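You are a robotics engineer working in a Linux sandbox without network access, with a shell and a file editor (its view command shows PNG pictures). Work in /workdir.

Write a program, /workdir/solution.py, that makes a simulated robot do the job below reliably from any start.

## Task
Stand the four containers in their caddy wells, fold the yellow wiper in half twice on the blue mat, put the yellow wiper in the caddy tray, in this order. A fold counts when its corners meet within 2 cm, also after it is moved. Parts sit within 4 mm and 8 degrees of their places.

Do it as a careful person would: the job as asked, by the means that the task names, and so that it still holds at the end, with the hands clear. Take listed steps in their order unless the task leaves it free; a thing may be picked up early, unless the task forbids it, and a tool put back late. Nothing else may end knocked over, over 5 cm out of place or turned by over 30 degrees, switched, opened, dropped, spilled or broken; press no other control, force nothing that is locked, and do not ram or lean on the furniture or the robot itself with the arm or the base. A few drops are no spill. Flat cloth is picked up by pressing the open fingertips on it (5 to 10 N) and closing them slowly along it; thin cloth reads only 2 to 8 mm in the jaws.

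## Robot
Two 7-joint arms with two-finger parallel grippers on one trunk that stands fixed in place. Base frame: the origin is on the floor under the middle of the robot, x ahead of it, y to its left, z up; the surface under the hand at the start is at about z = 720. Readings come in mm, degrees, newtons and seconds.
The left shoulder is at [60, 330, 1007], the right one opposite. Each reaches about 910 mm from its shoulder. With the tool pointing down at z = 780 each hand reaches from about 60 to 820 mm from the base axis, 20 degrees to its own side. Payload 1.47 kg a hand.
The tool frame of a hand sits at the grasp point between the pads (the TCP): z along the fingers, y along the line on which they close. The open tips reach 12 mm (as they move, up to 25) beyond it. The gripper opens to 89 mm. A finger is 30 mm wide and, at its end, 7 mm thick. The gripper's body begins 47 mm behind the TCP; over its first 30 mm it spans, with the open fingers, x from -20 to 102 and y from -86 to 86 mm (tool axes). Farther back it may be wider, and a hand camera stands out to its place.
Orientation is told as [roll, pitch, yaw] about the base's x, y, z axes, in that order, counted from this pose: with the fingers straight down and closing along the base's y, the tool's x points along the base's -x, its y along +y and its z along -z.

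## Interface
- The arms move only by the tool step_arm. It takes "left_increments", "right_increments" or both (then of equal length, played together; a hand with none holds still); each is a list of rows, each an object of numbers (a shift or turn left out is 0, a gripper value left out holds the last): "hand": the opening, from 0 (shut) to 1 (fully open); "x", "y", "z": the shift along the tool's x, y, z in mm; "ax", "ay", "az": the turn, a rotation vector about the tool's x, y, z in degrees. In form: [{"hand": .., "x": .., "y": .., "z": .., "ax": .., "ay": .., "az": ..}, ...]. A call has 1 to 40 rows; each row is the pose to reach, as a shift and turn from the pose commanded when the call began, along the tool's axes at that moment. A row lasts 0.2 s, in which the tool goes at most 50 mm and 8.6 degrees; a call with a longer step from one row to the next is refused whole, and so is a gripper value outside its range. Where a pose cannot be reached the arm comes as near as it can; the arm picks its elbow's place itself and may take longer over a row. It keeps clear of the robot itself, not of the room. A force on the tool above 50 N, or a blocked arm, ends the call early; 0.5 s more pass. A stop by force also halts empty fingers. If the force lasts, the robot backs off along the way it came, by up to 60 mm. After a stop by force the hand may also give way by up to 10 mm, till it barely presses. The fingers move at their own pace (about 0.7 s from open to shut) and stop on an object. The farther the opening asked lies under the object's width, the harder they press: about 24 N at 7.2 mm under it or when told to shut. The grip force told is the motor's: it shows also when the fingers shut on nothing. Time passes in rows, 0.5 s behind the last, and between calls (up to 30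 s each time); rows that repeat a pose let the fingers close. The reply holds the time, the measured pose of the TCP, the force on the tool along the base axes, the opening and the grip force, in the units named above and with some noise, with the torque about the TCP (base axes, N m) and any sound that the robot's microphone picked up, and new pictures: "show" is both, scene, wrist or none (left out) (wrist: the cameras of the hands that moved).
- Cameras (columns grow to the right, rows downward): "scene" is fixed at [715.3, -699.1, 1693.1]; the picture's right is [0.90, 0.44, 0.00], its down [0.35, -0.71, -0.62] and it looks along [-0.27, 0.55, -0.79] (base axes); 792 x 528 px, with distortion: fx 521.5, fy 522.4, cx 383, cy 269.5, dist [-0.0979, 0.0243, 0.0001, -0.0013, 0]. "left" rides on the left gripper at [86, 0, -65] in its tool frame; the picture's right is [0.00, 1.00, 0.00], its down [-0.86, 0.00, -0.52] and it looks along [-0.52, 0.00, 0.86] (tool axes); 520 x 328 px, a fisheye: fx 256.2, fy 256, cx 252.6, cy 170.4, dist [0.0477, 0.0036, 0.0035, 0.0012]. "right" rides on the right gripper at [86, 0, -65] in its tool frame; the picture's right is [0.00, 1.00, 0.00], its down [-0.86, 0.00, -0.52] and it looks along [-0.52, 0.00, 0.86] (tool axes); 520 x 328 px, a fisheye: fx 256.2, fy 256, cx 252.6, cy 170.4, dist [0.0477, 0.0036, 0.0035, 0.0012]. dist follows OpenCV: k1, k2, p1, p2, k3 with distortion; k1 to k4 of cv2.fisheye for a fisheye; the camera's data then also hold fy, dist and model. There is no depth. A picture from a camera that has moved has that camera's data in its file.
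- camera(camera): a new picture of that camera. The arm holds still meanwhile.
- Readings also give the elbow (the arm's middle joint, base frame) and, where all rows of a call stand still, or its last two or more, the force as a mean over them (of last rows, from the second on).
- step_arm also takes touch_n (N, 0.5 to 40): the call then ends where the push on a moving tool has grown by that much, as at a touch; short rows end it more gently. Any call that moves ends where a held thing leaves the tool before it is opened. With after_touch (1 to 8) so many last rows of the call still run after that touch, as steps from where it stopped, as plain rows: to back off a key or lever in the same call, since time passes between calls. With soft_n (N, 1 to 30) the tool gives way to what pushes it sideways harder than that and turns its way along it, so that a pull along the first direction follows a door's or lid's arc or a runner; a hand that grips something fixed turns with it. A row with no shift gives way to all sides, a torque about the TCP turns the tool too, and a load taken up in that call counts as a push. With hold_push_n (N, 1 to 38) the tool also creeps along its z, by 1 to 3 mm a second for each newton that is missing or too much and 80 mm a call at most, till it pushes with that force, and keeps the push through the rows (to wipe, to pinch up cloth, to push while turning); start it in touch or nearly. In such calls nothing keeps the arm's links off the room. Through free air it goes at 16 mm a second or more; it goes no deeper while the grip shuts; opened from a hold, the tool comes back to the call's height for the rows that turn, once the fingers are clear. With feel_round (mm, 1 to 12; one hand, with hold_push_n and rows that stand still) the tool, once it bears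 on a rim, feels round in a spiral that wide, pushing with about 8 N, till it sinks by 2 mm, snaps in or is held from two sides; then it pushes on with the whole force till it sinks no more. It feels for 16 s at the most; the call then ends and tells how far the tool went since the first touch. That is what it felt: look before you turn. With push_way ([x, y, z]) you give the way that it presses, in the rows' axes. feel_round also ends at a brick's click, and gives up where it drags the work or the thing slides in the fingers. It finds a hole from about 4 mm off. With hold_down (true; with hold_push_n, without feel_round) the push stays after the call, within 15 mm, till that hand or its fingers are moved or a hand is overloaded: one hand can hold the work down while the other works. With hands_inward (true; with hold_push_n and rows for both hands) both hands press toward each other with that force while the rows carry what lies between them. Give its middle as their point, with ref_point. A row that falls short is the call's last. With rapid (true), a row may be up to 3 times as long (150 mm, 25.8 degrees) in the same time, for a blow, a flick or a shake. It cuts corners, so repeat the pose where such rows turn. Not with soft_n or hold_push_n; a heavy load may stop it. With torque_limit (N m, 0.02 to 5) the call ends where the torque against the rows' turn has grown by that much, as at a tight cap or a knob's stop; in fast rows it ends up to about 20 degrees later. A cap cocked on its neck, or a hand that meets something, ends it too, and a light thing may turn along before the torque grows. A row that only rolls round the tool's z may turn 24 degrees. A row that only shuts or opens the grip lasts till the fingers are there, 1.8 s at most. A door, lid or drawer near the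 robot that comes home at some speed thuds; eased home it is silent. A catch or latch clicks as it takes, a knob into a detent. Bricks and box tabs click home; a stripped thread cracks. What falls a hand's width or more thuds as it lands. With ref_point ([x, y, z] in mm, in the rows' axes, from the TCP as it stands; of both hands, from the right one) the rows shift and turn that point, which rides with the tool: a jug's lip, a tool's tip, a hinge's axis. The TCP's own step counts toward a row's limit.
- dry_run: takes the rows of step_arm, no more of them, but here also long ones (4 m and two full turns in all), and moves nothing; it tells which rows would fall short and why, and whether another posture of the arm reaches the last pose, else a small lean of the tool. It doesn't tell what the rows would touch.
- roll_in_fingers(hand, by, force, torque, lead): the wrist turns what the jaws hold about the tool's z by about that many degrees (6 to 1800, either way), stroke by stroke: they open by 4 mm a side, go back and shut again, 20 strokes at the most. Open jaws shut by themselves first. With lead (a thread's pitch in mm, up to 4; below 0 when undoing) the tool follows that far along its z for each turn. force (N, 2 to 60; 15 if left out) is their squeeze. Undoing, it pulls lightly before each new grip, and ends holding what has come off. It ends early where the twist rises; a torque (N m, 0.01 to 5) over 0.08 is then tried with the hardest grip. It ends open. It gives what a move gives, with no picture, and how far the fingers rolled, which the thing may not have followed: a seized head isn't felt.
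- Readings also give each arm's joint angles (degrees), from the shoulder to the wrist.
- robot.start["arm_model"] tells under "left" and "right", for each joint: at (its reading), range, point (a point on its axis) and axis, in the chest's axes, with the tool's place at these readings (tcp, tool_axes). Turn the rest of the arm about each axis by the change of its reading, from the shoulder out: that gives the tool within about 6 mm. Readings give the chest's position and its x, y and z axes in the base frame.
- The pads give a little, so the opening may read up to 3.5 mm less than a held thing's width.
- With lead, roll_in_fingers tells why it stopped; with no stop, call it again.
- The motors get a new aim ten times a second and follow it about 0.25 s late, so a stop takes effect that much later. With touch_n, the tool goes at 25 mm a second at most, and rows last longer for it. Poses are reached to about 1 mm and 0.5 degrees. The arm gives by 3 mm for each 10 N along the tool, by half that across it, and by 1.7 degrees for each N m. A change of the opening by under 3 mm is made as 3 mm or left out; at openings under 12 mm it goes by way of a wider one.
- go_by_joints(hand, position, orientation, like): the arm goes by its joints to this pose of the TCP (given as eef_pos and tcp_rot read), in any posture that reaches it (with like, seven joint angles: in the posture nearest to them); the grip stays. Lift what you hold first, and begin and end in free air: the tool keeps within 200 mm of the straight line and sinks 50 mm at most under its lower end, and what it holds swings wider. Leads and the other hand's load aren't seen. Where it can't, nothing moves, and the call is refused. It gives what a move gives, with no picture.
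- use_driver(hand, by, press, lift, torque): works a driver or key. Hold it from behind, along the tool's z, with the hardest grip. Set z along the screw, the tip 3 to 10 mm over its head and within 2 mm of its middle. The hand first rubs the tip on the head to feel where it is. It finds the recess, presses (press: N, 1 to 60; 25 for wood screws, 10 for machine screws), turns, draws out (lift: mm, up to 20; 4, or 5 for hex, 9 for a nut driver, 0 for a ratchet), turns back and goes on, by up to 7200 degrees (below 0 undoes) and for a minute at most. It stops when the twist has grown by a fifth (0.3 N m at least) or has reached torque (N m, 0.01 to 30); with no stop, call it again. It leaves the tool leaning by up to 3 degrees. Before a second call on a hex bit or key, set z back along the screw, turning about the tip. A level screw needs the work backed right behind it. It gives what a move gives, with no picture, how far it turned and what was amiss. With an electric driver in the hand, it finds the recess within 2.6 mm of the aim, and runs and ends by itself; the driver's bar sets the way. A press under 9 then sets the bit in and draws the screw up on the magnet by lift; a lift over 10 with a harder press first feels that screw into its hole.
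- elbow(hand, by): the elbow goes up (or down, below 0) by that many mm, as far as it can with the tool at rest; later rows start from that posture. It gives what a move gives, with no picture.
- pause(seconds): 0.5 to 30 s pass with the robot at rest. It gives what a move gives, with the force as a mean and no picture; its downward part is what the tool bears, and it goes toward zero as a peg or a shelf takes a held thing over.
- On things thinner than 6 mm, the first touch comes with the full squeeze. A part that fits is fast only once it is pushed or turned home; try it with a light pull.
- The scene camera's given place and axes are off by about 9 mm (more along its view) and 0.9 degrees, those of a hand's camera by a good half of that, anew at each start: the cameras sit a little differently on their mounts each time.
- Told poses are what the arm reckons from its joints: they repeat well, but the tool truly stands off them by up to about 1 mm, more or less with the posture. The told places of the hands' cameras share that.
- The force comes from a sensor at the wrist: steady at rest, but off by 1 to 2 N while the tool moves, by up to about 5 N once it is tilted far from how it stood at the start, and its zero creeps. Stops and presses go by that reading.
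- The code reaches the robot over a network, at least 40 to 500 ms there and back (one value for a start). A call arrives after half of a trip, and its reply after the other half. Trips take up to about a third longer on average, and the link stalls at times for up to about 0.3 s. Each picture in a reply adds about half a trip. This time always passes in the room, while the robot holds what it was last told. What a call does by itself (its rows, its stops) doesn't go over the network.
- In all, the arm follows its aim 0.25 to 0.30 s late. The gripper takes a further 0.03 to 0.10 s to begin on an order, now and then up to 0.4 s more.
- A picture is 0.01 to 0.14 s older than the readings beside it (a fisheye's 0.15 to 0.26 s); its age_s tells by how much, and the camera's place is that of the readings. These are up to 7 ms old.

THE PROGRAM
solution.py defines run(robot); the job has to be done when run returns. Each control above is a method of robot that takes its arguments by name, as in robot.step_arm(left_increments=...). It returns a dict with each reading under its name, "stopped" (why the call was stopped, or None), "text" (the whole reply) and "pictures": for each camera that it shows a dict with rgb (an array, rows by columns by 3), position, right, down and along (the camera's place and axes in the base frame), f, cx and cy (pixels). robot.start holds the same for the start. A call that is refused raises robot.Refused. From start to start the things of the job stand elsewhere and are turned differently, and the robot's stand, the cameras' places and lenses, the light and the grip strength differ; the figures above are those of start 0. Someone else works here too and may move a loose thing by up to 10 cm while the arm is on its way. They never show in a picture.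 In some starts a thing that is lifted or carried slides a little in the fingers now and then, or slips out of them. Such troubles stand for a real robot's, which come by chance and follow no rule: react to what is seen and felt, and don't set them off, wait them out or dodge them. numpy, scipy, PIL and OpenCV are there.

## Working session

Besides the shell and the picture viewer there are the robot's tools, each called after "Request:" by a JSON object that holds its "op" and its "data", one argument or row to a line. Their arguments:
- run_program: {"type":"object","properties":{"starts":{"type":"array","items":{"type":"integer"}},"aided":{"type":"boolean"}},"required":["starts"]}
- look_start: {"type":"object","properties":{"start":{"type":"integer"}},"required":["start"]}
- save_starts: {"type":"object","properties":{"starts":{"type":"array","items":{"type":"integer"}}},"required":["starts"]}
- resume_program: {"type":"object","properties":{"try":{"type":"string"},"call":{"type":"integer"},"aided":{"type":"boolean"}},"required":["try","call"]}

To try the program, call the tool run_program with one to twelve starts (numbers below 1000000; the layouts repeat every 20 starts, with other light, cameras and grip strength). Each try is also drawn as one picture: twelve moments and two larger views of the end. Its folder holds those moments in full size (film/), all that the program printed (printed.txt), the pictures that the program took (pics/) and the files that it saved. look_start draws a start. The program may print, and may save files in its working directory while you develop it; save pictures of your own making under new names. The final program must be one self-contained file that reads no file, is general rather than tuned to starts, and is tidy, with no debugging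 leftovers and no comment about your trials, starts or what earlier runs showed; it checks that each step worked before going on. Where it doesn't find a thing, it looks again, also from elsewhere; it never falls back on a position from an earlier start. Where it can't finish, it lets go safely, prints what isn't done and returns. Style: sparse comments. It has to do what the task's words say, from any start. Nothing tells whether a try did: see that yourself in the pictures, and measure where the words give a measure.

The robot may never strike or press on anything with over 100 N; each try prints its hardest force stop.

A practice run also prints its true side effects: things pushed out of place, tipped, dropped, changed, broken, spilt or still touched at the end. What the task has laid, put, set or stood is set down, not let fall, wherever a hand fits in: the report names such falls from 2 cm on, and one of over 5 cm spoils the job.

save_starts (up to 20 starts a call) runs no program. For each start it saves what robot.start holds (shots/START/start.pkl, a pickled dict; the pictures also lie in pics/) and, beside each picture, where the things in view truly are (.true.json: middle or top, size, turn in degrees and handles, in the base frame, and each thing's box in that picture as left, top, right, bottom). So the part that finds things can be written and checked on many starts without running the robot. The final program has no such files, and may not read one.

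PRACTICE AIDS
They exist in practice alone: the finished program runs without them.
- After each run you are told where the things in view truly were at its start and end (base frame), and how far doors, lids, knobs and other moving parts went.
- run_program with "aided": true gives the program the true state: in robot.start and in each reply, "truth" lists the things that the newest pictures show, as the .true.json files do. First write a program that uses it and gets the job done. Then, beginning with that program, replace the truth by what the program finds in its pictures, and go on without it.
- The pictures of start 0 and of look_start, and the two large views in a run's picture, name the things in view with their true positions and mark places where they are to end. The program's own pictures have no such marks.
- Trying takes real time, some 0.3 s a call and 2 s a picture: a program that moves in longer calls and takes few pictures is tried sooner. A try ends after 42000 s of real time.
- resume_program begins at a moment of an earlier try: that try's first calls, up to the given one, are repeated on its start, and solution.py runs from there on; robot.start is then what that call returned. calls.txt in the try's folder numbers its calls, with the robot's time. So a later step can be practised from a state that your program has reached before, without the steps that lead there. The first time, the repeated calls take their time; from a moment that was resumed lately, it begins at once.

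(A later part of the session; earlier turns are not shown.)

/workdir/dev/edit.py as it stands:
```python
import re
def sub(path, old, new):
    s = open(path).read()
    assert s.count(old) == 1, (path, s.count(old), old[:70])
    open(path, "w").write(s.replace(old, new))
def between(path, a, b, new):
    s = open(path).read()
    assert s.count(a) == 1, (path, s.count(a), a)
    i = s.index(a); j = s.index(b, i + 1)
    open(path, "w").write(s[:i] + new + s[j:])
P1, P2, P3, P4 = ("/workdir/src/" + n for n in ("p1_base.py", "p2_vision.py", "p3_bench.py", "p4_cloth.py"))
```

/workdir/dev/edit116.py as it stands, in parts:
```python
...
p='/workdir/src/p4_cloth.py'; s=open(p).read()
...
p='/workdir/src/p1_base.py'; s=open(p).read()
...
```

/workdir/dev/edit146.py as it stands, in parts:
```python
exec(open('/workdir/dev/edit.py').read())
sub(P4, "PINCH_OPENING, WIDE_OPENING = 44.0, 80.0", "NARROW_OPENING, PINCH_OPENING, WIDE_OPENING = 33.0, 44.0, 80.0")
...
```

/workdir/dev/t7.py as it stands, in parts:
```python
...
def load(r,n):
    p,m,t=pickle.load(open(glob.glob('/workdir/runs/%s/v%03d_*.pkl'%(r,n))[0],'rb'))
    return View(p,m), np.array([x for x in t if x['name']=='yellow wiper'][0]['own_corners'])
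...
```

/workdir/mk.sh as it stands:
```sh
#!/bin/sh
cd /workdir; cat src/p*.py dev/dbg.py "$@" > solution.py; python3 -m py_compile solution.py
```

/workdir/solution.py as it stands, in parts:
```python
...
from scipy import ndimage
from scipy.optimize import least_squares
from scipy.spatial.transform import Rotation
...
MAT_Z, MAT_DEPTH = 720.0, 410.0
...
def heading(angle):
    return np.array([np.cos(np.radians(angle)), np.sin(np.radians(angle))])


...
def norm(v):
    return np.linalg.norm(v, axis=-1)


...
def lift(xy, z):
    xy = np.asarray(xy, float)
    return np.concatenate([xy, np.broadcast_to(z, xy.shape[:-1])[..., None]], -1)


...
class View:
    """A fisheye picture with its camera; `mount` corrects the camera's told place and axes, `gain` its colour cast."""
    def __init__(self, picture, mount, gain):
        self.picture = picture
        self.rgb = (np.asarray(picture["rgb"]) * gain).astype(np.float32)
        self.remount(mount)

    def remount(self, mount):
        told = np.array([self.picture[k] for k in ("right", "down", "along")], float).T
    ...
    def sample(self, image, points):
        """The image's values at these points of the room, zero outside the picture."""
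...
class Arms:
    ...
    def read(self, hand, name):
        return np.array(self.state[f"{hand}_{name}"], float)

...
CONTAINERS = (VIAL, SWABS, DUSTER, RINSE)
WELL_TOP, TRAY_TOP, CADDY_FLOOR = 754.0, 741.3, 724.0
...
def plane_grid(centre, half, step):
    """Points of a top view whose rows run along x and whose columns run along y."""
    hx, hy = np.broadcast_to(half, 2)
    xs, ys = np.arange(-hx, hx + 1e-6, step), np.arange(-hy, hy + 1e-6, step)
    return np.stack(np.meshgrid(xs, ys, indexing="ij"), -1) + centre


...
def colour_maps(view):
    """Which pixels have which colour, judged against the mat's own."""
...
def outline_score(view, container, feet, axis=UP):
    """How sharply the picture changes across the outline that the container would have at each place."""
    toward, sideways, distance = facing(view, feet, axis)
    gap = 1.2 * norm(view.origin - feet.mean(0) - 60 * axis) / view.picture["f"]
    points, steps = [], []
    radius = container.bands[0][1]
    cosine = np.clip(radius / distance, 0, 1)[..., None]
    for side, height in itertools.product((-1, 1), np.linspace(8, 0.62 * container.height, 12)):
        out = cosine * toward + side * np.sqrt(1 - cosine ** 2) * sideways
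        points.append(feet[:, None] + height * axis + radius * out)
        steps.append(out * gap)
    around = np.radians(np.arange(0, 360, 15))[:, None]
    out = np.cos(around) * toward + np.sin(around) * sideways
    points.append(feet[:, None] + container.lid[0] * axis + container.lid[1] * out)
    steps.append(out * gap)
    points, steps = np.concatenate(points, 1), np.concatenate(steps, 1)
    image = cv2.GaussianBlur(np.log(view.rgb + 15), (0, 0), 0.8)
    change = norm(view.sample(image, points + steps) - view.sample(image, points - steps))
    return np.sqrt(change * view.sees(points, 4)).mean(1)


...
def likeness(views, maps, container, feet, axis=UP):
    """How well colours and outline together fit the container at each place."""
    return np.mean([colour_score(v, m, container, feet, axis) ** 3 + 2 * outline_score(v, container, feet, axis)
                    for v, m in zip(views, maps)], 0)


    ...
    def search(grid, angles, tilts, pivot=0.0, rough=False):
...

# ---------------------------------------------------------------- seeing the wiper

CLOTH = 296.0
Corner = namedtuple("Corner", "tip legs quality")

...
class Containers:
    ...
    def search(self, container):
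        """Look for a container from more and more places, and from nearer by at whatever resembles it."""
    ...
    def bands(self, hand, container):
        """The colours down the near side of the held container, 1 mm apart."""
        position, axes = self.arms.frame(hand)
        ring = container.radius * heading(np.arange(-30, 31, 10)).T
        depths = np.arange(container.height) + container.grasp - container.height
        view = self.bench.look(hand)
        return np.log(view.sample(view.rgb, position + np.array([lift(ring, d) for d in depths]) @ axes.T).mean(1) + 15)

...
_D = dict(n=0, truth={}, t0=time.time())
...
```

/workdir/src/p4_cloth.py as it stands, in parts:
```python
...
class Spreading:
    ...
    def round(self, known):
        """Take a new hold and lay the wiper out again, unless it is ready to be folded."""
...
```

```bash
cd /workdir; cat > dev/lg.sh <<'E'
#!/bin/sh
grep -v "elbow\|  see \|likeness\|sag\|route\|clear?\|  over \|  grip \|  set \|^survey" runs/$1/log.txt | grep -v "seated? .* 0\.[0-4][0-9]$" | grep -v "perched? .*\] 0\.[0-5]" | sed 's/the commanded pose is now the measured one//; s/(1 is at the shoulder)//; s/\[ *3[78][0-9.]* *5[45][0-9.]* *10[12][^]]*\]/L/; s/\[ *3[78][0-9.]* *-4[78][0-9.]* *10[12][^]]*\]/R/; s/  */ /g' | cut -c1-190
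E
chmod +x dev/lg.sh; dev/lg.sh 149_start66 | head -60; echo; dev/lg.sh 149_start67 | tail -75 | head -50
```

```text
STAND rinse bottle 17.80
 near rinse bottle [401.6 107.1] 0.99 ('v8', [-0.4, 0.1]) yaw 270.00 gap 70.19
 caddy [-0.2 -0.1 0. ] 0.40
 down True [-0.2 0.4 0.1 -0.1 0.1 0.2] [ 0.1 0.2 -1.4]
STAND duster can 49.60
 near duster can [234.7 171.2] 0.89 ('v14', [0.7, 1.2]) yaw 230.00 gap 22.75
TROUBLE test perch L [ 500.3 -424.8 845.1 270.1 0. 0. ] 72.80
 seated? duster can [-4.3 11.8] 0.67
 lying? duster can [ 536.6 -438. ] 335.00 0.98 ('v19', [-0.4, -15.0])
STAND duster can 87.00
 lying? duster can [ 505.8 -447.2] 78.00 0.65 ('v20', [-31.2, -24.2])
TROUBLE the duster can does not lie where it was seen L [ 537. -438.6 900.2 155. -0.1 0.3] 94.80
 seated? duster can [-6.5 4.4] 0.65
STAND lens fluid vial 107.50
 near lens fluid vial [297. 182.6] 0.92 ('v23', [1.0, 0.6]) yaw 270.00 gap 100.00
 caddy [-0. -0.6 0. ] 0.51
 down True [ 0.8 0.3 -0.2 -0.2 -0.1 -0.1] [-0.3 0.1 0.8]
STAND swab canister 139.40
 near swab canister [481.1 240.5] 0.98 ('v29', [0.1, -1.5]) yaw 180.00 gap 100.00
 near swab canister [460.8 212.1] 0.98 ('v34', [0.8, 0.1]) yaw 270.00 gap 100.00
TROUBLE test drop at [ 492. -232.] L [ 497. -295.5 980.5 270. 0.1 0. ] 184.10
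 lying? swab canister [522.7 -54.4] 76.00 0.99 ('v37', [-1.3, -1.4])
STAND swab canister 195.70
 lying? swab canister [523.3 -53.7] 76.00 1.00 ('v38', [-0.7, -0.7])
 SHORT left hand : row 6 (row 6: the arm is stretched; short by 7.0 mm and 0.0 degrees) [[515, -85, 851, 76, -45, 0], [381, -480, 1021, 180, 0, 0]] t 229.60
 near swab canister [533.6 -14.5] 0.97 ('v40', [0.6, 0.5]) yaw 210.00 gap 48.13
 caddy [ 0.3 -0.4 0.1] 0.34
 caddy anew [ 0.3 -0.4 0.1] 0.34
 down True [-0.1 -0. -0.8 -0.2 0. -0.3] [0.5 0.5 0.4]
 caddy [-0.5 -0.2 0.2] 0.55
 seated? duster can [-12.2 4.5] 0.73
 seated? swab canister [-0.9 -0.8] 0.94
 seated? rinse bottle [1. 0.2] 0.98
 seated? lens fluid vial [1.5 0.7] 0.99
 caddy [ 0. -0.6 0. ] 0.53
 seated? duster can [-8.1 -0.4] 0.69
CLOTH 4 275.10 429.64 [ 370.2 -389.9 0. ]
RESULT False 278.20

STAND swab canister 390.10
 near swab canister [374.1 425.8] 0.98 ('v53', [2.1, -0.2]) yaw 180.00 gap 100.00
 near swab canister [345.1 286.6] 0.98 ('v58', [0.1, 0.6]) yaw 270.00 gap 100.00
 caddy [-1.2 -0. 0.3] 0.22
 caddy anew [-1.2 -0. 0.3] 0.22
 down True [ 0.1 0.2 -1. -0.4 -0.2 0.3] [ 0.3 -0.1 0.9]
STAND rinse bottle 460.90
TROUBLE the rinse bottle lies out of reach L [ 560. -435.4 900.1 269.6 -0.2 0.3] 460.90
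 lying? rinse bottle [ 736.5 -287.9] 289.00 0.98 ('v64', [0.5, 0.1])
STAND lens fluid vial 476.90
TROUBLE the lens fluid vial is not where it was seen L [ 551.1 -251.1 903.5 309.9 -0.3 -0.4] 486.40
 lying? lens fluid vial [ 548.3 -258.9] 187.00 0.98 ('v67', [3.3, 2.1])
 lying? rinse bottle [ 737.1 -287.3] 288.00 0.98 ('v69', [1.1, 0.7])
STAND lens fluid vial 522.90
TROUBLE the duster can is not where it was seen L [ 573.1 -301.5 899.8 210.2 -0.1 0.1] 541.50
 lying? lens fluid vial [ 547.6 -259.7] 189.00 0.99 ('v75', [2.6, 1.3])
STAND duster can 557.00
TROUBLE the duster can is not where it was seen L [ 572.9 -301.4 900.3 210. 0. 0. ] 575.60
 seated? duster can [-0.2 -1.2] 0.88
STAND lens fluid vial 584.90
TROUBLE the duster can is not where it was seen L [ 542.9 -302.2 900.2 309.8 0.1 -0.1] 599.50
 lying? lens fluid vial [ 546.6 -259.7] 190.00 1.00 ('v86', [1.6, 1.3])
STAND duster can 616.80
TROUBLE the duster can is not where it was seen L [ 542.7 -301.1 899.5 309.9 -0.2 0. ] 634.10
 lying? lens fluid vial [ 546.6 -259.7] 190.00 1.00 ('v92', [1.6, 1.3])
 seated? duster can [-0.3 -1.1] 0.88
 lying? rinse bottle [ 736.1 -287.3] 288.00 0.98 ('v95', [0.1, 0.7])
STAND lens fluid vial 667.10
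 near duster can [ 559.4 -378. ] 0.59 ('v97', [0.4, -1.0]) yaw 110.00 gap 24.14
 lying? lens fluid vial [ 550.6 -259.7] 190.00 0.99 ('v101', [5.6, 1.3])
 lying? lens fluid vial [476.9 116.4] 136.00 1.00 ('v102', [-0.1, -0.6])
 lying? lens fluid vial [477.5 115.8] 136.00 0.99 ('v103', [0.5, -1.2])
 lying? lens fluid vial [473.5 131. ] 134.00 0.99 ('v104', [2.5, -2.0])
 near lens fluid vial [442. 163.9] 0.87 ('v106', [-1.0, -0.1]) yaw 210.00 gap 100.00
 caddy [1.6 3.3 0.8] 0.64
 caddy [-0.1 0.2 -0.1] 0.62
 down True [ 0.3 -0.6 -0.1 0.2 0. -0.2] [-0.6 -0.4 0.7]
STAND duster can 836.20
 near duster can [ 587. -148.] 0.88 ('v115', [2.0, -0.0]) yaw 160.00 gap 45.12
 caddy [ 0. 0.6 -0. ] 0.41
 down True [ 0.5 0.7 -0.3 -0.1 -0.1 -0.2] [-0.2 -0.1 0.8]
STAND rinse bottle 868.70
TROUBLE the rinse bottle lies out of reach L [ 562. -370.2 899.5 270.5 -0.1 -0.2] 868.70
 lying? rinse bottle [ 737.3 -287.1] 289.00 0.99 ('v121', [1.3, 0.9])
STAND rinse bottle 888.90
TROUBLE the rinse bottle lies out of reach L [ 650.3 -288.4 959.5 180. 18.9 0. ] 888.90
 lying? rinse bottle [ 737.3 -287.1] 288.00 0.99 ('v123', [1.3, 0.9])
STAND rinse bottle 907.00
TROUBLE the rinse bottle lies out of reach L [ 650.7 -287.1 960.3 180.1 19.1 0.2] 907.00
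CRASH , distances[other], self.lying_grasps(container)[0][2]) #D
```

```bash
cd /workdir && dev/lg.sh 149_start70 | grep -v "near \|caddy\|down " | head -90
```

```text
STAND swab canister 23.00
TROUBLE test drop at [ 558. -344.] L [ 558.4 -405.8 873.5 269.7 -0.2 0.1] 45.70
 lying? swab canister [ 526.7 -363.1] 80.00 1.00 ('v11', [-32.3, -68.1])
STAND swab canister 59.00
 lying? swab canister [ 580.7 -242.1] 73.00 1.00 ('v12', [21.7, 52.9])
 lying? swab canister [ 560.9 -364.9] 240.00 0.98 ('v13', [1.9, -69.9])
 lying? swab canister [ 550.4 -360.1] 107.00 0.00 ('v14', [-8.6, -65.1])
TROUBLE the swab canister does not lie where it was seen L [ 561. -365. 900.5 240. -0.1 0.1] 82.40
 lying? swab canister [ 506.9 -336.3] 91.00 0.00 ('v16', [-52.1, -41.3])
STAND lens fluid vial 99.70
TROUBLE test drop at [ 535. -109.] L [ 541.6 -169.3 977.4 270.1 -0.1 0.1] 122.50
 lying? lens fluid vial [ 526.2 -136.1] 266.00 0.99 ('v21', [0.2, 1.9])
STAND lens fluid vial 134.50
 lying? lens fluid vial [ 526.2 -137.1] 266.00 1.00 ('v22', [0.2, 0.9])
 SHORT stopped in row 6 (right hand): the held thing left the tool; [[381, 550, 1020, 180, 0, 0], [528, -137, 900, 266, 0, 0]] t 152.50
TROUBLE a move ended early (stopped in row 6 (right hand): the held thing left the tool; the comma L [ 527.6 -136.6 900. 265.7 0.1 0.4] 152.50
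 lying? lens fluid vial [530.8 -60.8] 268.00 0.99 ('v24', [-0.2, 1.2])
STAND rinse bottle 167.40
TROUBLE test perch L [ 559.5 -243.9 850. 269.8 0.1 0. ] 220.40
 lying? rinse bottle [ 692.3 -305. ] 305.00 0.99 ('v41', [-0.7, 1.0])
STAND rinse bottle 261.40
 lying? rinse bottle [ 692.4 -304.6] 305.00 0.98 ('v42', [-0.6, 1.4])
 lying? rinse bottle [495.2 143.9] 135.00 0.98 ('v43', [0.2, -1.1])
STAND duster can 360.10
TROUBLE the duster can slipped [370. 359.4 829.7 180.4 -0.2 0.1] R 373.60
 lying? duster can [322.9 382.1] 334.00 0.00 ('v55', [-44.1, 23.1])
STAND duster can 387.70
 feel [ 0.3 -0.6 59. -1.2 0.1 0.4] , 117.6, -14.1, 50.8, -84.0]
right joints allow a turn about the tool's z of: [270.0, -120.0]
the right tool went since the first touch: [-0.4, -0.5, -0.1]
chest position: [-0.0, -0.1, 1006.9]
chest axes: [[1.0, 0.0, 0.0001], [0.0, 1.0, 0.0], [-0.0001, 0.0, 1.0]]
 feel [ 5.1 5. 59.2 -1.7 0. 0.1] 16.3, -14.4, 51.6, -82.7]
right joints allow a turn about the tool's z of: [270.0, -120.0]
the right tool went since the first touch: [4.8, 5.4, 0.1]
chest position: [-0.0, 0.0, 1006.9]
chest axes: [[1.0, 0.0, 0.0001], [0.0, 1.0, -0.0001], [-0.0001, 0.0001, 1.0]]
TROUBLE not inserted duster can
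STAND duster can 488.90
 SHORT stopped in row 6 (right hand): the held thing left the tool; [[380, 550, 1020, 180, 0, 0], [659, -270, 879, 270, 0, 0]] t 503.30
TROUBLE a move ended early (stopped in row 6 (right hand): the held thing left the tool; the comma L [ 659.1 -270.2 879.3 270. 0.2 -0.2] 503.30
 lying? lens fluid vial [530.1 -60.6] 267.00 0.99 ('v78', [-0.9, 1.4])
 seated? swab canister [-17.5 18.1] 0.61
 lying? swab canister [ 520.6 -434.9] 13.00 0.97 ('v80', [-29.4, -46.9])
 lying? duster can [ 590.7 -273. ] 24.00 0.00 ('v82', [-55.3, -18.0])
STAND swab canister 546.20
 lying? swab canister [ 549. -392.6] 283.00 1.00 ('v83', [-1.0, -4.6])
 lying? swab canister [ 549.3 -390.3] 282.00 0.99 ('v84', [-0.7, -2.3])
 lying? swab canister [490.8 147.3] 135.00 1.00 ('v85', [-0.2, 0.3])
STAND duster can 658.10
 feel [ 0.1 0.8 -1.6 1. -0.2 0.4] 6, -18.4, 42.2, -82.6]
right joints allow a turn about the tool's z of: [310.0, -120.0]
the right tool went since the first touch: [-0.2, -0.2, -1.7]
chest position: [-0.0, 0.0, 1006.9]
chest axes: [[1.0, 0.0, 0.0001], [0.0, 1.0, -0.0001], [-0.0001, 0.0001, 1.0]]
STAND lens fluid vial 698.90
 lying? lens fluid vial [530.8 -60.8] 268.00 1.00 ('v102', [-0.2, 1.2])
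 lying? lens fluid vial [489. 149.6] 134.00 1.00 ('v103', [0.0, -0.4])
 lying? lens fluid vial [492.5 148. ] 134.00 0.99 ('v104', [1.5, -2.0])
TROUBLE the lens fluid vial cannot be stood up [488.7 149.9 899.9 135. 0.2 0.2] R 777.20
 lying? lens fluid vial [487.6 151.7] 134.00 0.99 ('v106', [0.6, -0.3])
STAND lens fluid vial 793.40
 lying? lens fluid vial [487.6 150.7] 134.00 1.00 ('v107', [0.6, -1.3])
 lying? lens fluid vial [489. 150.4] 135.00 1.00 ('v108', [0.0, -0.6])
 SHORT stopped in row 5 (right hand): the held thing left the tool; [[381, 550, 1021, 180, 0, 0], [473, 43, 869, 150, 0, 0]] t 873.30
TROUBLE a move ended early (stopped in row 5 (right hand): the held thing left the tool; the comma L [473. 43.4 869.2 150.2 0.2 -0.2] 873.30
 lying? lens fluid vial [513.5 127.2] 22.00 0.98 ('v114', [-2.5, -0.8])
STAND lens fluid vial 888.00
 lying? lens fluid vial [513.5 128.2] 22.00 0.99 ('v115', [-2.5, 0.2])
 lying? lens fluid vial [490.5 150. ] 134.00 1.00 ('v116', [1.5, -3.0])
 SHORT stopped in row 5 (left hand): the held thing left the tool; [[490, 150, 870, 134, 0, 0], [380, -480, 1020, 180, 0, 0]] t 933.00
TROUBLE a move ended early (stopped in row 5 (left hand): the held thing left the tool; the comman [489.9 150.1 869.5 134. 0.2 -0.1] R 933.00
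CRASH ~^^^^^^^^^^^^^^^^^^^^^^^^^^^^^^^^^^^^^^^^^^^^^^^^^^
 File "solution.py", line 247, in go
 raise Trouble(f"a move ended early ({stopped or 'out of reach'})")
<run_path>.Trouble: a move ended early (stopped in row 5 (left hand): the held thing left the tool; )

During handling of the above exception, another exception occurred:

Traceback (most recent call last):
 File "solution.py", line 2135, in run
 _run(robot)
 ~~~~^^^^^^^
 File "solution.py", line 1978, in run
 do_job(bench, to_do)
 ~~~~~~^^^^^^^^^^^^^^
 File "solution.py", line 1963, in do_job
 containers.run()
 ~~~~~~~~~~~~~~^^
 File "solution.py", line 1325, in run
```

```bash
cd /workdir && python3 - <<'E'
import json,glob
for s in (7,8,13,2):
    seen={}
    for f in glob.glob(f'shots/{s}/pics/*.true.json'):
        d=json.load(open(f)); d=d if isinstance(d,list) else d.get('things',d)
        for t in d: seen[t['name']]=t
    m=seen['blue mat']['top']
    print(s,m,seen['blue mat']['size'])
    for n,t in seen.items():
        c=t.get('centre') or t.get('top')
        if c and c[0]>m[0]+205: print('   ',n,[c[0]-m[0],c[1]-m[1],c[2]],t.get('size'),t.get('yaw'))
E
python3 - <<'E'
import glob,re,numpy as np
rows=[]
for d in glob.glob('/workdir/runs/1[34]*_start*/log.txt'):
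    for l in open(d):
        m=re.match(r'  seated\? (.*) \[ *(\S+) +(\S+) *\] (\S+)',l)
        if m: rows.append((m.group(1),np.hypot(float(m.group(2)),float(m.group(3))),float(m.group(4)),d[14:26]))
ok=[r for r in rows if r[2]>.6 and r[1]<9]
print(len(ok)); print(sorted([(r[0][:5],round(r[1],1),r[2],r[3]) for r in ok if r[2]<.8 or r[1]>4]))
E
for s in 68 71 72 75; do echo == $s; dev/lg.sh 149_start$s | grep "TROUBLE\|lying\|perched" | cut -c1-150| awk '!a[substr($0,1,42)]++' | head -32; done
```

```text
7 [480.0, -30.0, 720.0] [1190.0, 410.0]
8 [430.0, 20.0, 720.0] [1190.0, 410.0]
    laser line leaflet [311.0, -20.0, 853.0] [420.0, 193.0, 265.0] 90.0
13 [630.0, -30.0, 720.0] [1190.0, 410.0]
2 [530.0, -130.0, 720.0] [1190.0, 410.0]
    laser line leaflet [311.0, -20.0, 853.0] [420.0, 193.0, 265.0] 90.0
297
[('duste', np.float64(7.8), 0.65, '149_start66/'), ('duste', np.float64(8.1), 0.69, '149_start66/'), ('lens ', np.float64(6.1), 0.74, '149_start75/'), ('lens ', np.float64(6.7), 0.89, '149_start75/'), ('lens ', np.float64(6.8), 0.76, '149_start75/'), ('lens ', np.float64(7.3), 0.89, '149_start75/'), ('rinse', np.float64(6.0), 0.64, '148_start102'), ('rinse', np.float64(6.1), 0.64, '148_start102')]
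== 68
TROUBLE test drop at [ 497. -237.] L [ 503.3 -297.2 874.3 270.2 0.1 0.3] 65.90
 lying? swab canister [ 732.8 -318.5] 64.00 1.00 ('v21', [-1.2, -2.5])
TROUBLE the swab canister lies out of reach L [ 509.6 -270.6 899.9 90.5 0.1 0. ] 223.80
 lying? swab canister [ 732.8 -317.5] 64.00 1.00 ('v45', [-1.2, -1.5])
 lying? swab canister [ 732.8 -317.6] 64.00 1.00 ('v58', [-1.2, -1.6])
 lying? swab canister [ 732.9 -318.5] 64.00 1.00 ('v84', [-1.1, -2.5])
== 71
TROUBLE test drop at [ 526. -215.] L [ 520. -277.4 869.8 269.9 -0.2 0. ] 42.50
 lying? lens fluid vial [ 536.9 -154.8] 240.00 0.00 ('v11', [2.9, 6.2])
TROUBLE test perch L [ 499.7 -425.8 845.8 270.3 0.2 0.1] 133.00
 lying? duster can [ 533.9 -450. ] 323.00 0.99 ('v30', [-0.1, -26.0])
 lying? duster can [ 496.3 -440.6] 91.00 0.49 ('v36', [-37.7, -16.6])
TROUBLE the duster can does not lie where it was seen L [ 535. -449.7 900.7 143.1 0.2 0. ] 178.70
 lying? duster can [ 547.9 -437. ] 347.00 1.00 ('v38', [13.9, -13.0])
TROUBLE a move ended early (out of reach) L [ 513.4 -490.1 877.6 269.8 -0.6 1.3] 241.20
TROUBLE the swab canister was not found [396.4 481.3 960.2 110. 18.9 0.2] R 327.40
TROUBLE the swab canister was not found L [ 409.9 -300.6 960.7 180. 18.8 0.1] 416.60
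 lying? duster can [ 552.9 -474.8] 21.00 0.99 ('v124', [-3.1, -1.8])
 lying? duster can [ 552.9 -473.8] 22.00 0.98 ('v125', [-3.1, -0.8])
 lying? duster can [439.8 122. ] 136.00 1.00 ('v126', [1.8, -1.0])
== 72
TROUBLE test drop at [ 580. -332.] L [ 620. -379.7 880.4 269.8 0.1 -0.1] 161.60
 lying? duster can [ 565.2 -358.4] 269.00 1.00 ('v29', [0.2, 0.6])
 lying? duster can [ 565.6 -355.1] 269.00 1.00 ('v30', [0.6, 3.9])
 lying? duster can [528.3 173. ] 135.00 1.00 ('v31', [1.3, -2.0])
TROUBLE a move ended early (stopped in row 5 (left hand): the held thing left the tool; the comman [520.9 179.7 808.1 134.8 44.9 -0.2] R 246.50
 lying? duster can [530.4 174. ] 135.00 1.00 ('v33', [2.4, -1.0])
TROUBLE test drop at [ 639. -430.] L [ 660.1 -485.6 874. 270.2 -0.2 0. ] 324.70
 lying? swab canister [ 708.4 -391.4] 2.00 0.99 ('v43', [-2.6, 0.6])
 lying? swab canister [ 711.4 -391.7] 3.00 1.00 ('v49', [0.4, 0.3])
TROUBLE there is no room to stand the swab canister up L [ 708.2 -391.7 900. 181.8 -0.1 -0.2] 377.20
 lying? swab canister [ 711.7 -391.7] 3.00 1.00 ('v51', [0.7, 0.3])
 lying? swab canister [ 717.6 -390.4] 3.00 1.00 ('v79', [-1.4, 0.6])
 lying? swab canister [ 716.7 -390.7] 3.00 0.99 ('v81', [-2.3, 0.3])
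 lying? duster can [530.3 173.9] 135.00 1.00 ('v83', [2.3, -1.1])
 lying? swab canister [ 721.7 -390.7] 2.00 1.00 ('v95', [-0.3, -0.7])
 lying? swab canister [ 720.3 -391.3] 3.00 1.00 ('v97', [-1.7, -1.3])
TROUBLE not inserted lens fluid vial
TROUBLE the lens fluid vial slipped L [ 660.2 -370.4 869.1 89.9 0. 0. ] 839.80
 lying? swab canister [ 720.4 -390.6] 3.00 1.00 ('v123', [-1.6, 0.4])
 lying? swab canister [ 722.4 -390.6] 2.00 1.00 ('v129', [0.4, 0.4])
== 75
TROUBLE test drop at [ 542. -374.] L [ 559.5 -435.7 874. 270.1 0. 0. ] 48.10
 lying? swab canister [ 636.6 -226.5] 268.00 1.00 ('v11', [-0.4, 1.5])
 lying? swab canister [ 636.5 -227.2] 268.00 1.00 ('v12', [-0.5, 0.8])
 lying? swab canister [388.3 172.7] 224.00 1.00 ('v13', [0.3, 0.7])
TROUBLE test perch L [ 559.2 -243.1 850.2 269.5 0. -0.1] 307.50
 lying? rinse bottle [ 561.1 -292. ] 275.00 0.99 ('v48', [-1.9, -5.0])
TROUBLE the lens fluid vial is not where it was seen L [ 560. -319.7 904.3 270. 0.2 -0.1] 331.00
 lying? rinse bottle [ 545. -378.2] 114.00 0.99 ('v51', [-18.0, -91.2])
TROUBLE a move ended early (out of reach) L [ 566.7 -323.7 853.3 309.6 -0.5 1.6] 422.80
 lying? lens fluid vial [ 573.6 -348.9] 82.00 0.00 ('v66', [21.6, -21.9])
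 lying? rinse bottle [ 544.6 -345.2] 92.00 1.00 ('v68', [-11.4, -55.2])
TROUBLE the duster can is not where it was seen L [ 555.7 -377.7 903.7 289.8 0.1 0. ] 500.90
 lying? rinse bottle [ 541. -279.6] 226.00 0.00 ('v79', [-16.0, 10.4])
 lying? rinse bottle [ 539.7 -291.6] 271.00 1.00 ('v85', [-17.3, -1.6])
 lying? swab canister [ 493.4 -219.4] 107.00 0.00 ('v98', [-3.6, -53.4])
 perched? rinse bottle [ 4.5 -35.9] 0.69 1.32 1.41 ('v100', [2.2, -7.5])
 lying? rinse bottle [ 533.9 -288.9] 230.00 0.00 ('v100', [-23.1, 1.1])
 lying? rinse bottle [ 540.1 -292.9] 270.00 1.00 ('v106', [-16.9, -2.9])
 lying? rinse bottle [ 533.9 -288.9] 229.00 0.00 ('v115', [-23.1, 1.1])
 lying? rinse bottle [ 538.2 -380.9] 113.00 1.00 ('v121', [-18.8, -90.9])
 perched? rinse bottle [ 8.3 -35.5] 0.61 1.41 1.33 ('v132', [6.0, -7.1])
 lying? rinse bottle [ 549.9 -380.4] 103.00 0.97 ('v132', [-7.1, -90.4])
```

```bash
cd /workdir && cp -r src src_149 && cat > /tmp/e3.py <<'E'
exec(open('/workdir/dev/edit.py').read())
sub(P1, "from scipy.optimize import least_squares", "from scipy.optimize import least_squares, minimize")
sub(P1, '''        self.remount(mount)

    def remount''', '''        self.tones = cv2.GaussianBlur(np.log(self.rgb + 15), (0, 0), 0.8)
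        self.remount(mount)

    def remount''')
sub(P2, '''    image = cv2.GaussianBlur(np.log(view.rgb + 15), (0, 0), 0.8)
    change = norm(view.sample(image, points + steps) - view.sample(image, points - steps))
''', '''    change = norm(view.sample(view.tones, points + steps) - view.sample(view.tones, points - steps))
''')
sub(P2, '''

# ---------------------------------------------------------------- seeing the wiper
''', '''

def find_anyhow(views, container, centre):
    """The foot, axis and likeness of a container that may rest at any height and slant near a place."""
    maps, (height, _, colour) = [colour_maps(v) for v in views], container.bands[2]
    grid = plane_grid(centre, 150, 7.0).reshape(-1, 2)
    points = np.concatenate([lift(grid, z) for z in np.arange(MAT_Z + 10, WELL_TOP + height + 10, 7)])
    shown = sum(v.sample(cv2.GaussianBlur(m[colour], (0, 0), 4), points) for v, m in zip(views, maps))
    points = points[np.argsort(-shown)[:200]]

    def rest(bands, angle, tilt):
        level, rise = heading(tilt)
        axis = lift(level * heading(angle), rise)
        return bands - height * axis, axis

    def rate(bands, angle, tilt):
        feet, axis = rest(bands, angle, tilt)
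        return likeness(views, maps, container, feet, axis) - np.maximum(MAT_Z - feet[:, 2], 0) / 30

    guesses = []
    for angle, tilt in itertools.product(np.arange(0, 360, 15), np.arange(-28, 90, 14)):
        score = rate(points, angle, tilt)
        guesses.append((score.max(), *points[score.argmax()], angle, tilt))
    fits = [minimize(lambda p: -rate(p[None, :3], *p[3:])[0], guess[1:], method="Nelder-Mead",
                     options={"initial_simplex": guess[1:] + 5 * np.eye(6, 5), "maxfev": 150})
            for guess in sorted(guesses)[-4:]]
    best = min(fits, key=lambda fit: fit.fun)
    return *rest(best.x[:3], *best.x[3:]), -best.fun


# ---------------------------------------------------------------- seeing the wiper
''')
E
python3 /tmp/e3.py && ./mk.sh dev/m3.py && cat > dev/t32.py <<'E'
import sys,os,time,glob,re
os.environ['OMP_NUM_THREADS']='1'
os.makedirs('/tmp/mock_start0',exist_ok=True); os.chdir('/tmp/mock_start0')
exec(open('/workdir/solution.py').read())
cv2.setNumThreads(1)
def note(*a): pass
class R: start={}
for d in sorted(glob.glob('/workdir/runs/'+sys.argv[1])):
    L=open(d+'/log.txt').read().split('\n')
    gains=eval(re.search(r"\{.*?\}",L[0]).group(0)); caddy=np.array(re.findall(r"\[([^\]]*)\]",L[0])[-1].split(),float)
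    def view(n):
        f=glob.glob(d+'/v%03d_*.pkl'%n)[0]; p,m,t=pickle.load(open(f,'rb')); h=f.split('_')[-1][:-4]
        for x in t or []: _D['truth'][x['name']]=x
        return View(p,m,np.array(gains[h]))
    seen={}
    for i,l in enumerate(L):
        if l.startswith('  lying?') and any(m.startswith('  seated?') for m in L[i-3:i]):
            c=next(c for c in CONTAINERS if c.name in l); n=int(re.search(r"'v(\d+)'",l).group(1))
            V=[view(n-1),view(n)]
            if c.name not in _D['truth']: continue
            T=_D['truth'][c.name]; C=np.array(T['centre'])
            if norm((C[:2]-caddy[:2]-[139,0])/[1,1.6])>100: continue
            key=(c.name,*(C//15)); seen[key]=seen.get(key,0)+1
            if seen[key]>2: continue
            t=time.time(); foot,axis,like=find_anyhow(V,c,caddy[:2]+[139,0]); m=foot+axis*c.height/2
            print(d[-11:],n,c.name[:5],'true',C-[*caddy[:2],0],'tilt',90-T.get('tilt'),'| err',(m-C).round(),'tilt %.0f like %.2f base %.0f %.1fs'%(np.degrees(np.arcsin(axis[2])),like,norm(V[0].origin-V[1].origin),time.time()-t),flush=True)
E
nproc; (for g in '148_start102' '148_start8*' '148_start9*' '149_start6*' '149_start7[0-2]' '149_start7[3-5]' '14[26]_*'; do python3 dev/t32.py "$g" > "/tmp/o_$(echo $g | tr -dc 'a-z0-9').txt" 2>&1 & done; wait); cat /tmp/o_14*.txt
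```

```text
2
142_start50 30 rinse true [201.3   5.9 751. ] tilt -24 | err [0. 1. 2.] tilt -23 like 1.90 base 172 8.1s
142_start50 52 rinse true [201.3   5.9 751. ] tilt -24 | err [ 1. -0.  0.] tilt -24 like 1.98 base 248 3.8s
146_start54 23 duste true [118.2 138.7 782. ] tilt 90 | err [ -7. -12.  -0.] tilt 56 like 1.09 base 111 2.2s
48_start102 104 rinse true [137.8 105.  824. ] tilt 90 | err [ 0. -1.  1.] tilt 90 like 2.39 base 225 8.3s
48_start102 118 rinse true [137.8 104.  824. ] tilt 90 | err [-0.  1.  1.] tilt 89 like 2.36 base 192 3.4s
148_start86 17 duste true [190.7  41.3 759. ] tilt -21 | err [-6. -2.  1.] tilt 36 like 1.91 base 122 8.6s
148_start86 22 duste true [192.7  49.3 757. ] tilt -19 | err [-10.  -2.   6.] tilt 30 like 1.84 base 218 3.6s
148_start87 16 lens  true [142.   74.7 768. ] tilt 90 | err [-2. -1.  1.] tilt 87 like 1.87 base 142 2.0s
148_start90 18 swab  true [148.2 135.8 773. ] tilt 90 | err [-1.  0.  3.] tilt 90 like 2.10 base 184 8.3s
149_start67 67 lens  true [124.4  78.3 759. ] tilt 37 | err [ 0.  2. -2.] tilt 37 like 2.54 base 207 8.2s
149_start72 81 swab  true [198.6  -1.5 751. ] tilt -17 | err [-0.  1.  1.] tilt -19 like 2.51 base 226 8.2s
149_start75 68 rinse true [136.1  49.2 807. ] tilt 61 | err [-1. -0.  1.] tilt 60 like 2.32 base 190 8.5s
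```

```bash
cd /workdir && ls /tmp/o_14*; grep -n -B4 "lying?" runs/149_start66/log.txt | cut -c1-150 | head -12; sed -i "s/L\[i-3:i\]/L[i-4:i]/" dev/t32.py; (python3 dev/t32.py '149_start6[56]' > /tmp/a.txt 2>&1 & python3 dev/t32.py '149_start7[0135]' >/tmp/b.txt 2>&1; wait); cat /tmp/a.txt /tmp/b.txt
```

```text
/tmp/o_1426.txt
/tmp/o_148start102.txt
/tmp/o_148start8.txt
/tmp/o_148start9.txt
/tmp/o_149start6.txt
/tmp/o_149start702.txt
/tmp/o_149start735.txt
27-  seated? duster can [-4.3 11.8] 0.67
28-  likeness 1.84 0.96 0
29-  perched? duster can [19.5 -1.3] 0.12 0.82 0.85 ('v19', [-7.7, -4.1])
30-  likeness 1.24 0.89 -11
31:  lying? duster can [ 536.6 -438. ] 335.00 0.98 ('v19', [-0.4, -15.0])
32-STAND duster can 87.00
33-  clear? rinse bottle 132.59 0.00
34-  likeness 1.05 0.69 0
35:  lying? duster can [ 505.8 -447.2] 78.00 0.65 ('v20', [-31.2, -24.2])
--
60-  seated? swab canister [-19.9  14.8] 0.24
61-  likeness 2.49 1.40 0
149_start65 13 rinse true [134.2  32.8 779. ] tilt 0 | err [ 1. -0.  0.] tilt -1 like 2.09 base 101 2.0s
149_start66 19 duste true [166.8 -33.1 801. ] tilt 59 | err [-1. -2. -4.] tilt 59 like 1.98 base 139 2.0s
149_start70 11 swab  true [138.8  44.5 807. ] tilt 90 | err [ 0. -1.  5.] tilt 89 like 2.14 base 109 1.9s
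149_start70 16 swab  true [138.8  44.5 807. ] tilt 90 | err [1. 1. 0.] tilt 90 like 2.25 base 213 1.8s
149_start70 80 swab  true [129.8 -48.5 769. ] tilt 0 | err [-3. -3. 11.] tilt -26 like 2.06 base 170 1.8s
149_start71 30 duste true [163.7 -33.5 802. ] tilt 62 | err [ -1.  -4. -16.] tilt 71 like 1.31 base 137 2.0s
149_start71 38 duste true [163.7 -33.5 802. ] tilt 62 | err [ 1.  0. -3.] tilt 65 like 1.98 base 220 2.0s
149_start73 20 duste true [ 70.    4.7 745. ] tilt 0 | err [ 0.  2. -1.] tilt -4 like 2.34 base 113 2.0s
149_start75 48 rinse true [143.1  52.2 806. ] tilt 60 | err [-0.  0.  1.] tilt 59 like 2.29 base 114 1.8s
149_start75 51 rinse true [143.1  52.2 806. ] tilt 60 | err [-3. -7. -2.] tilt 70 like 2.12 base 202 1.8s
149_start75 66 lens  true [132.1  12.2 769. ] tilt 84 | err [ 1. -2. -2.] tilt 86 like 1.65 base 169 1.8s
```

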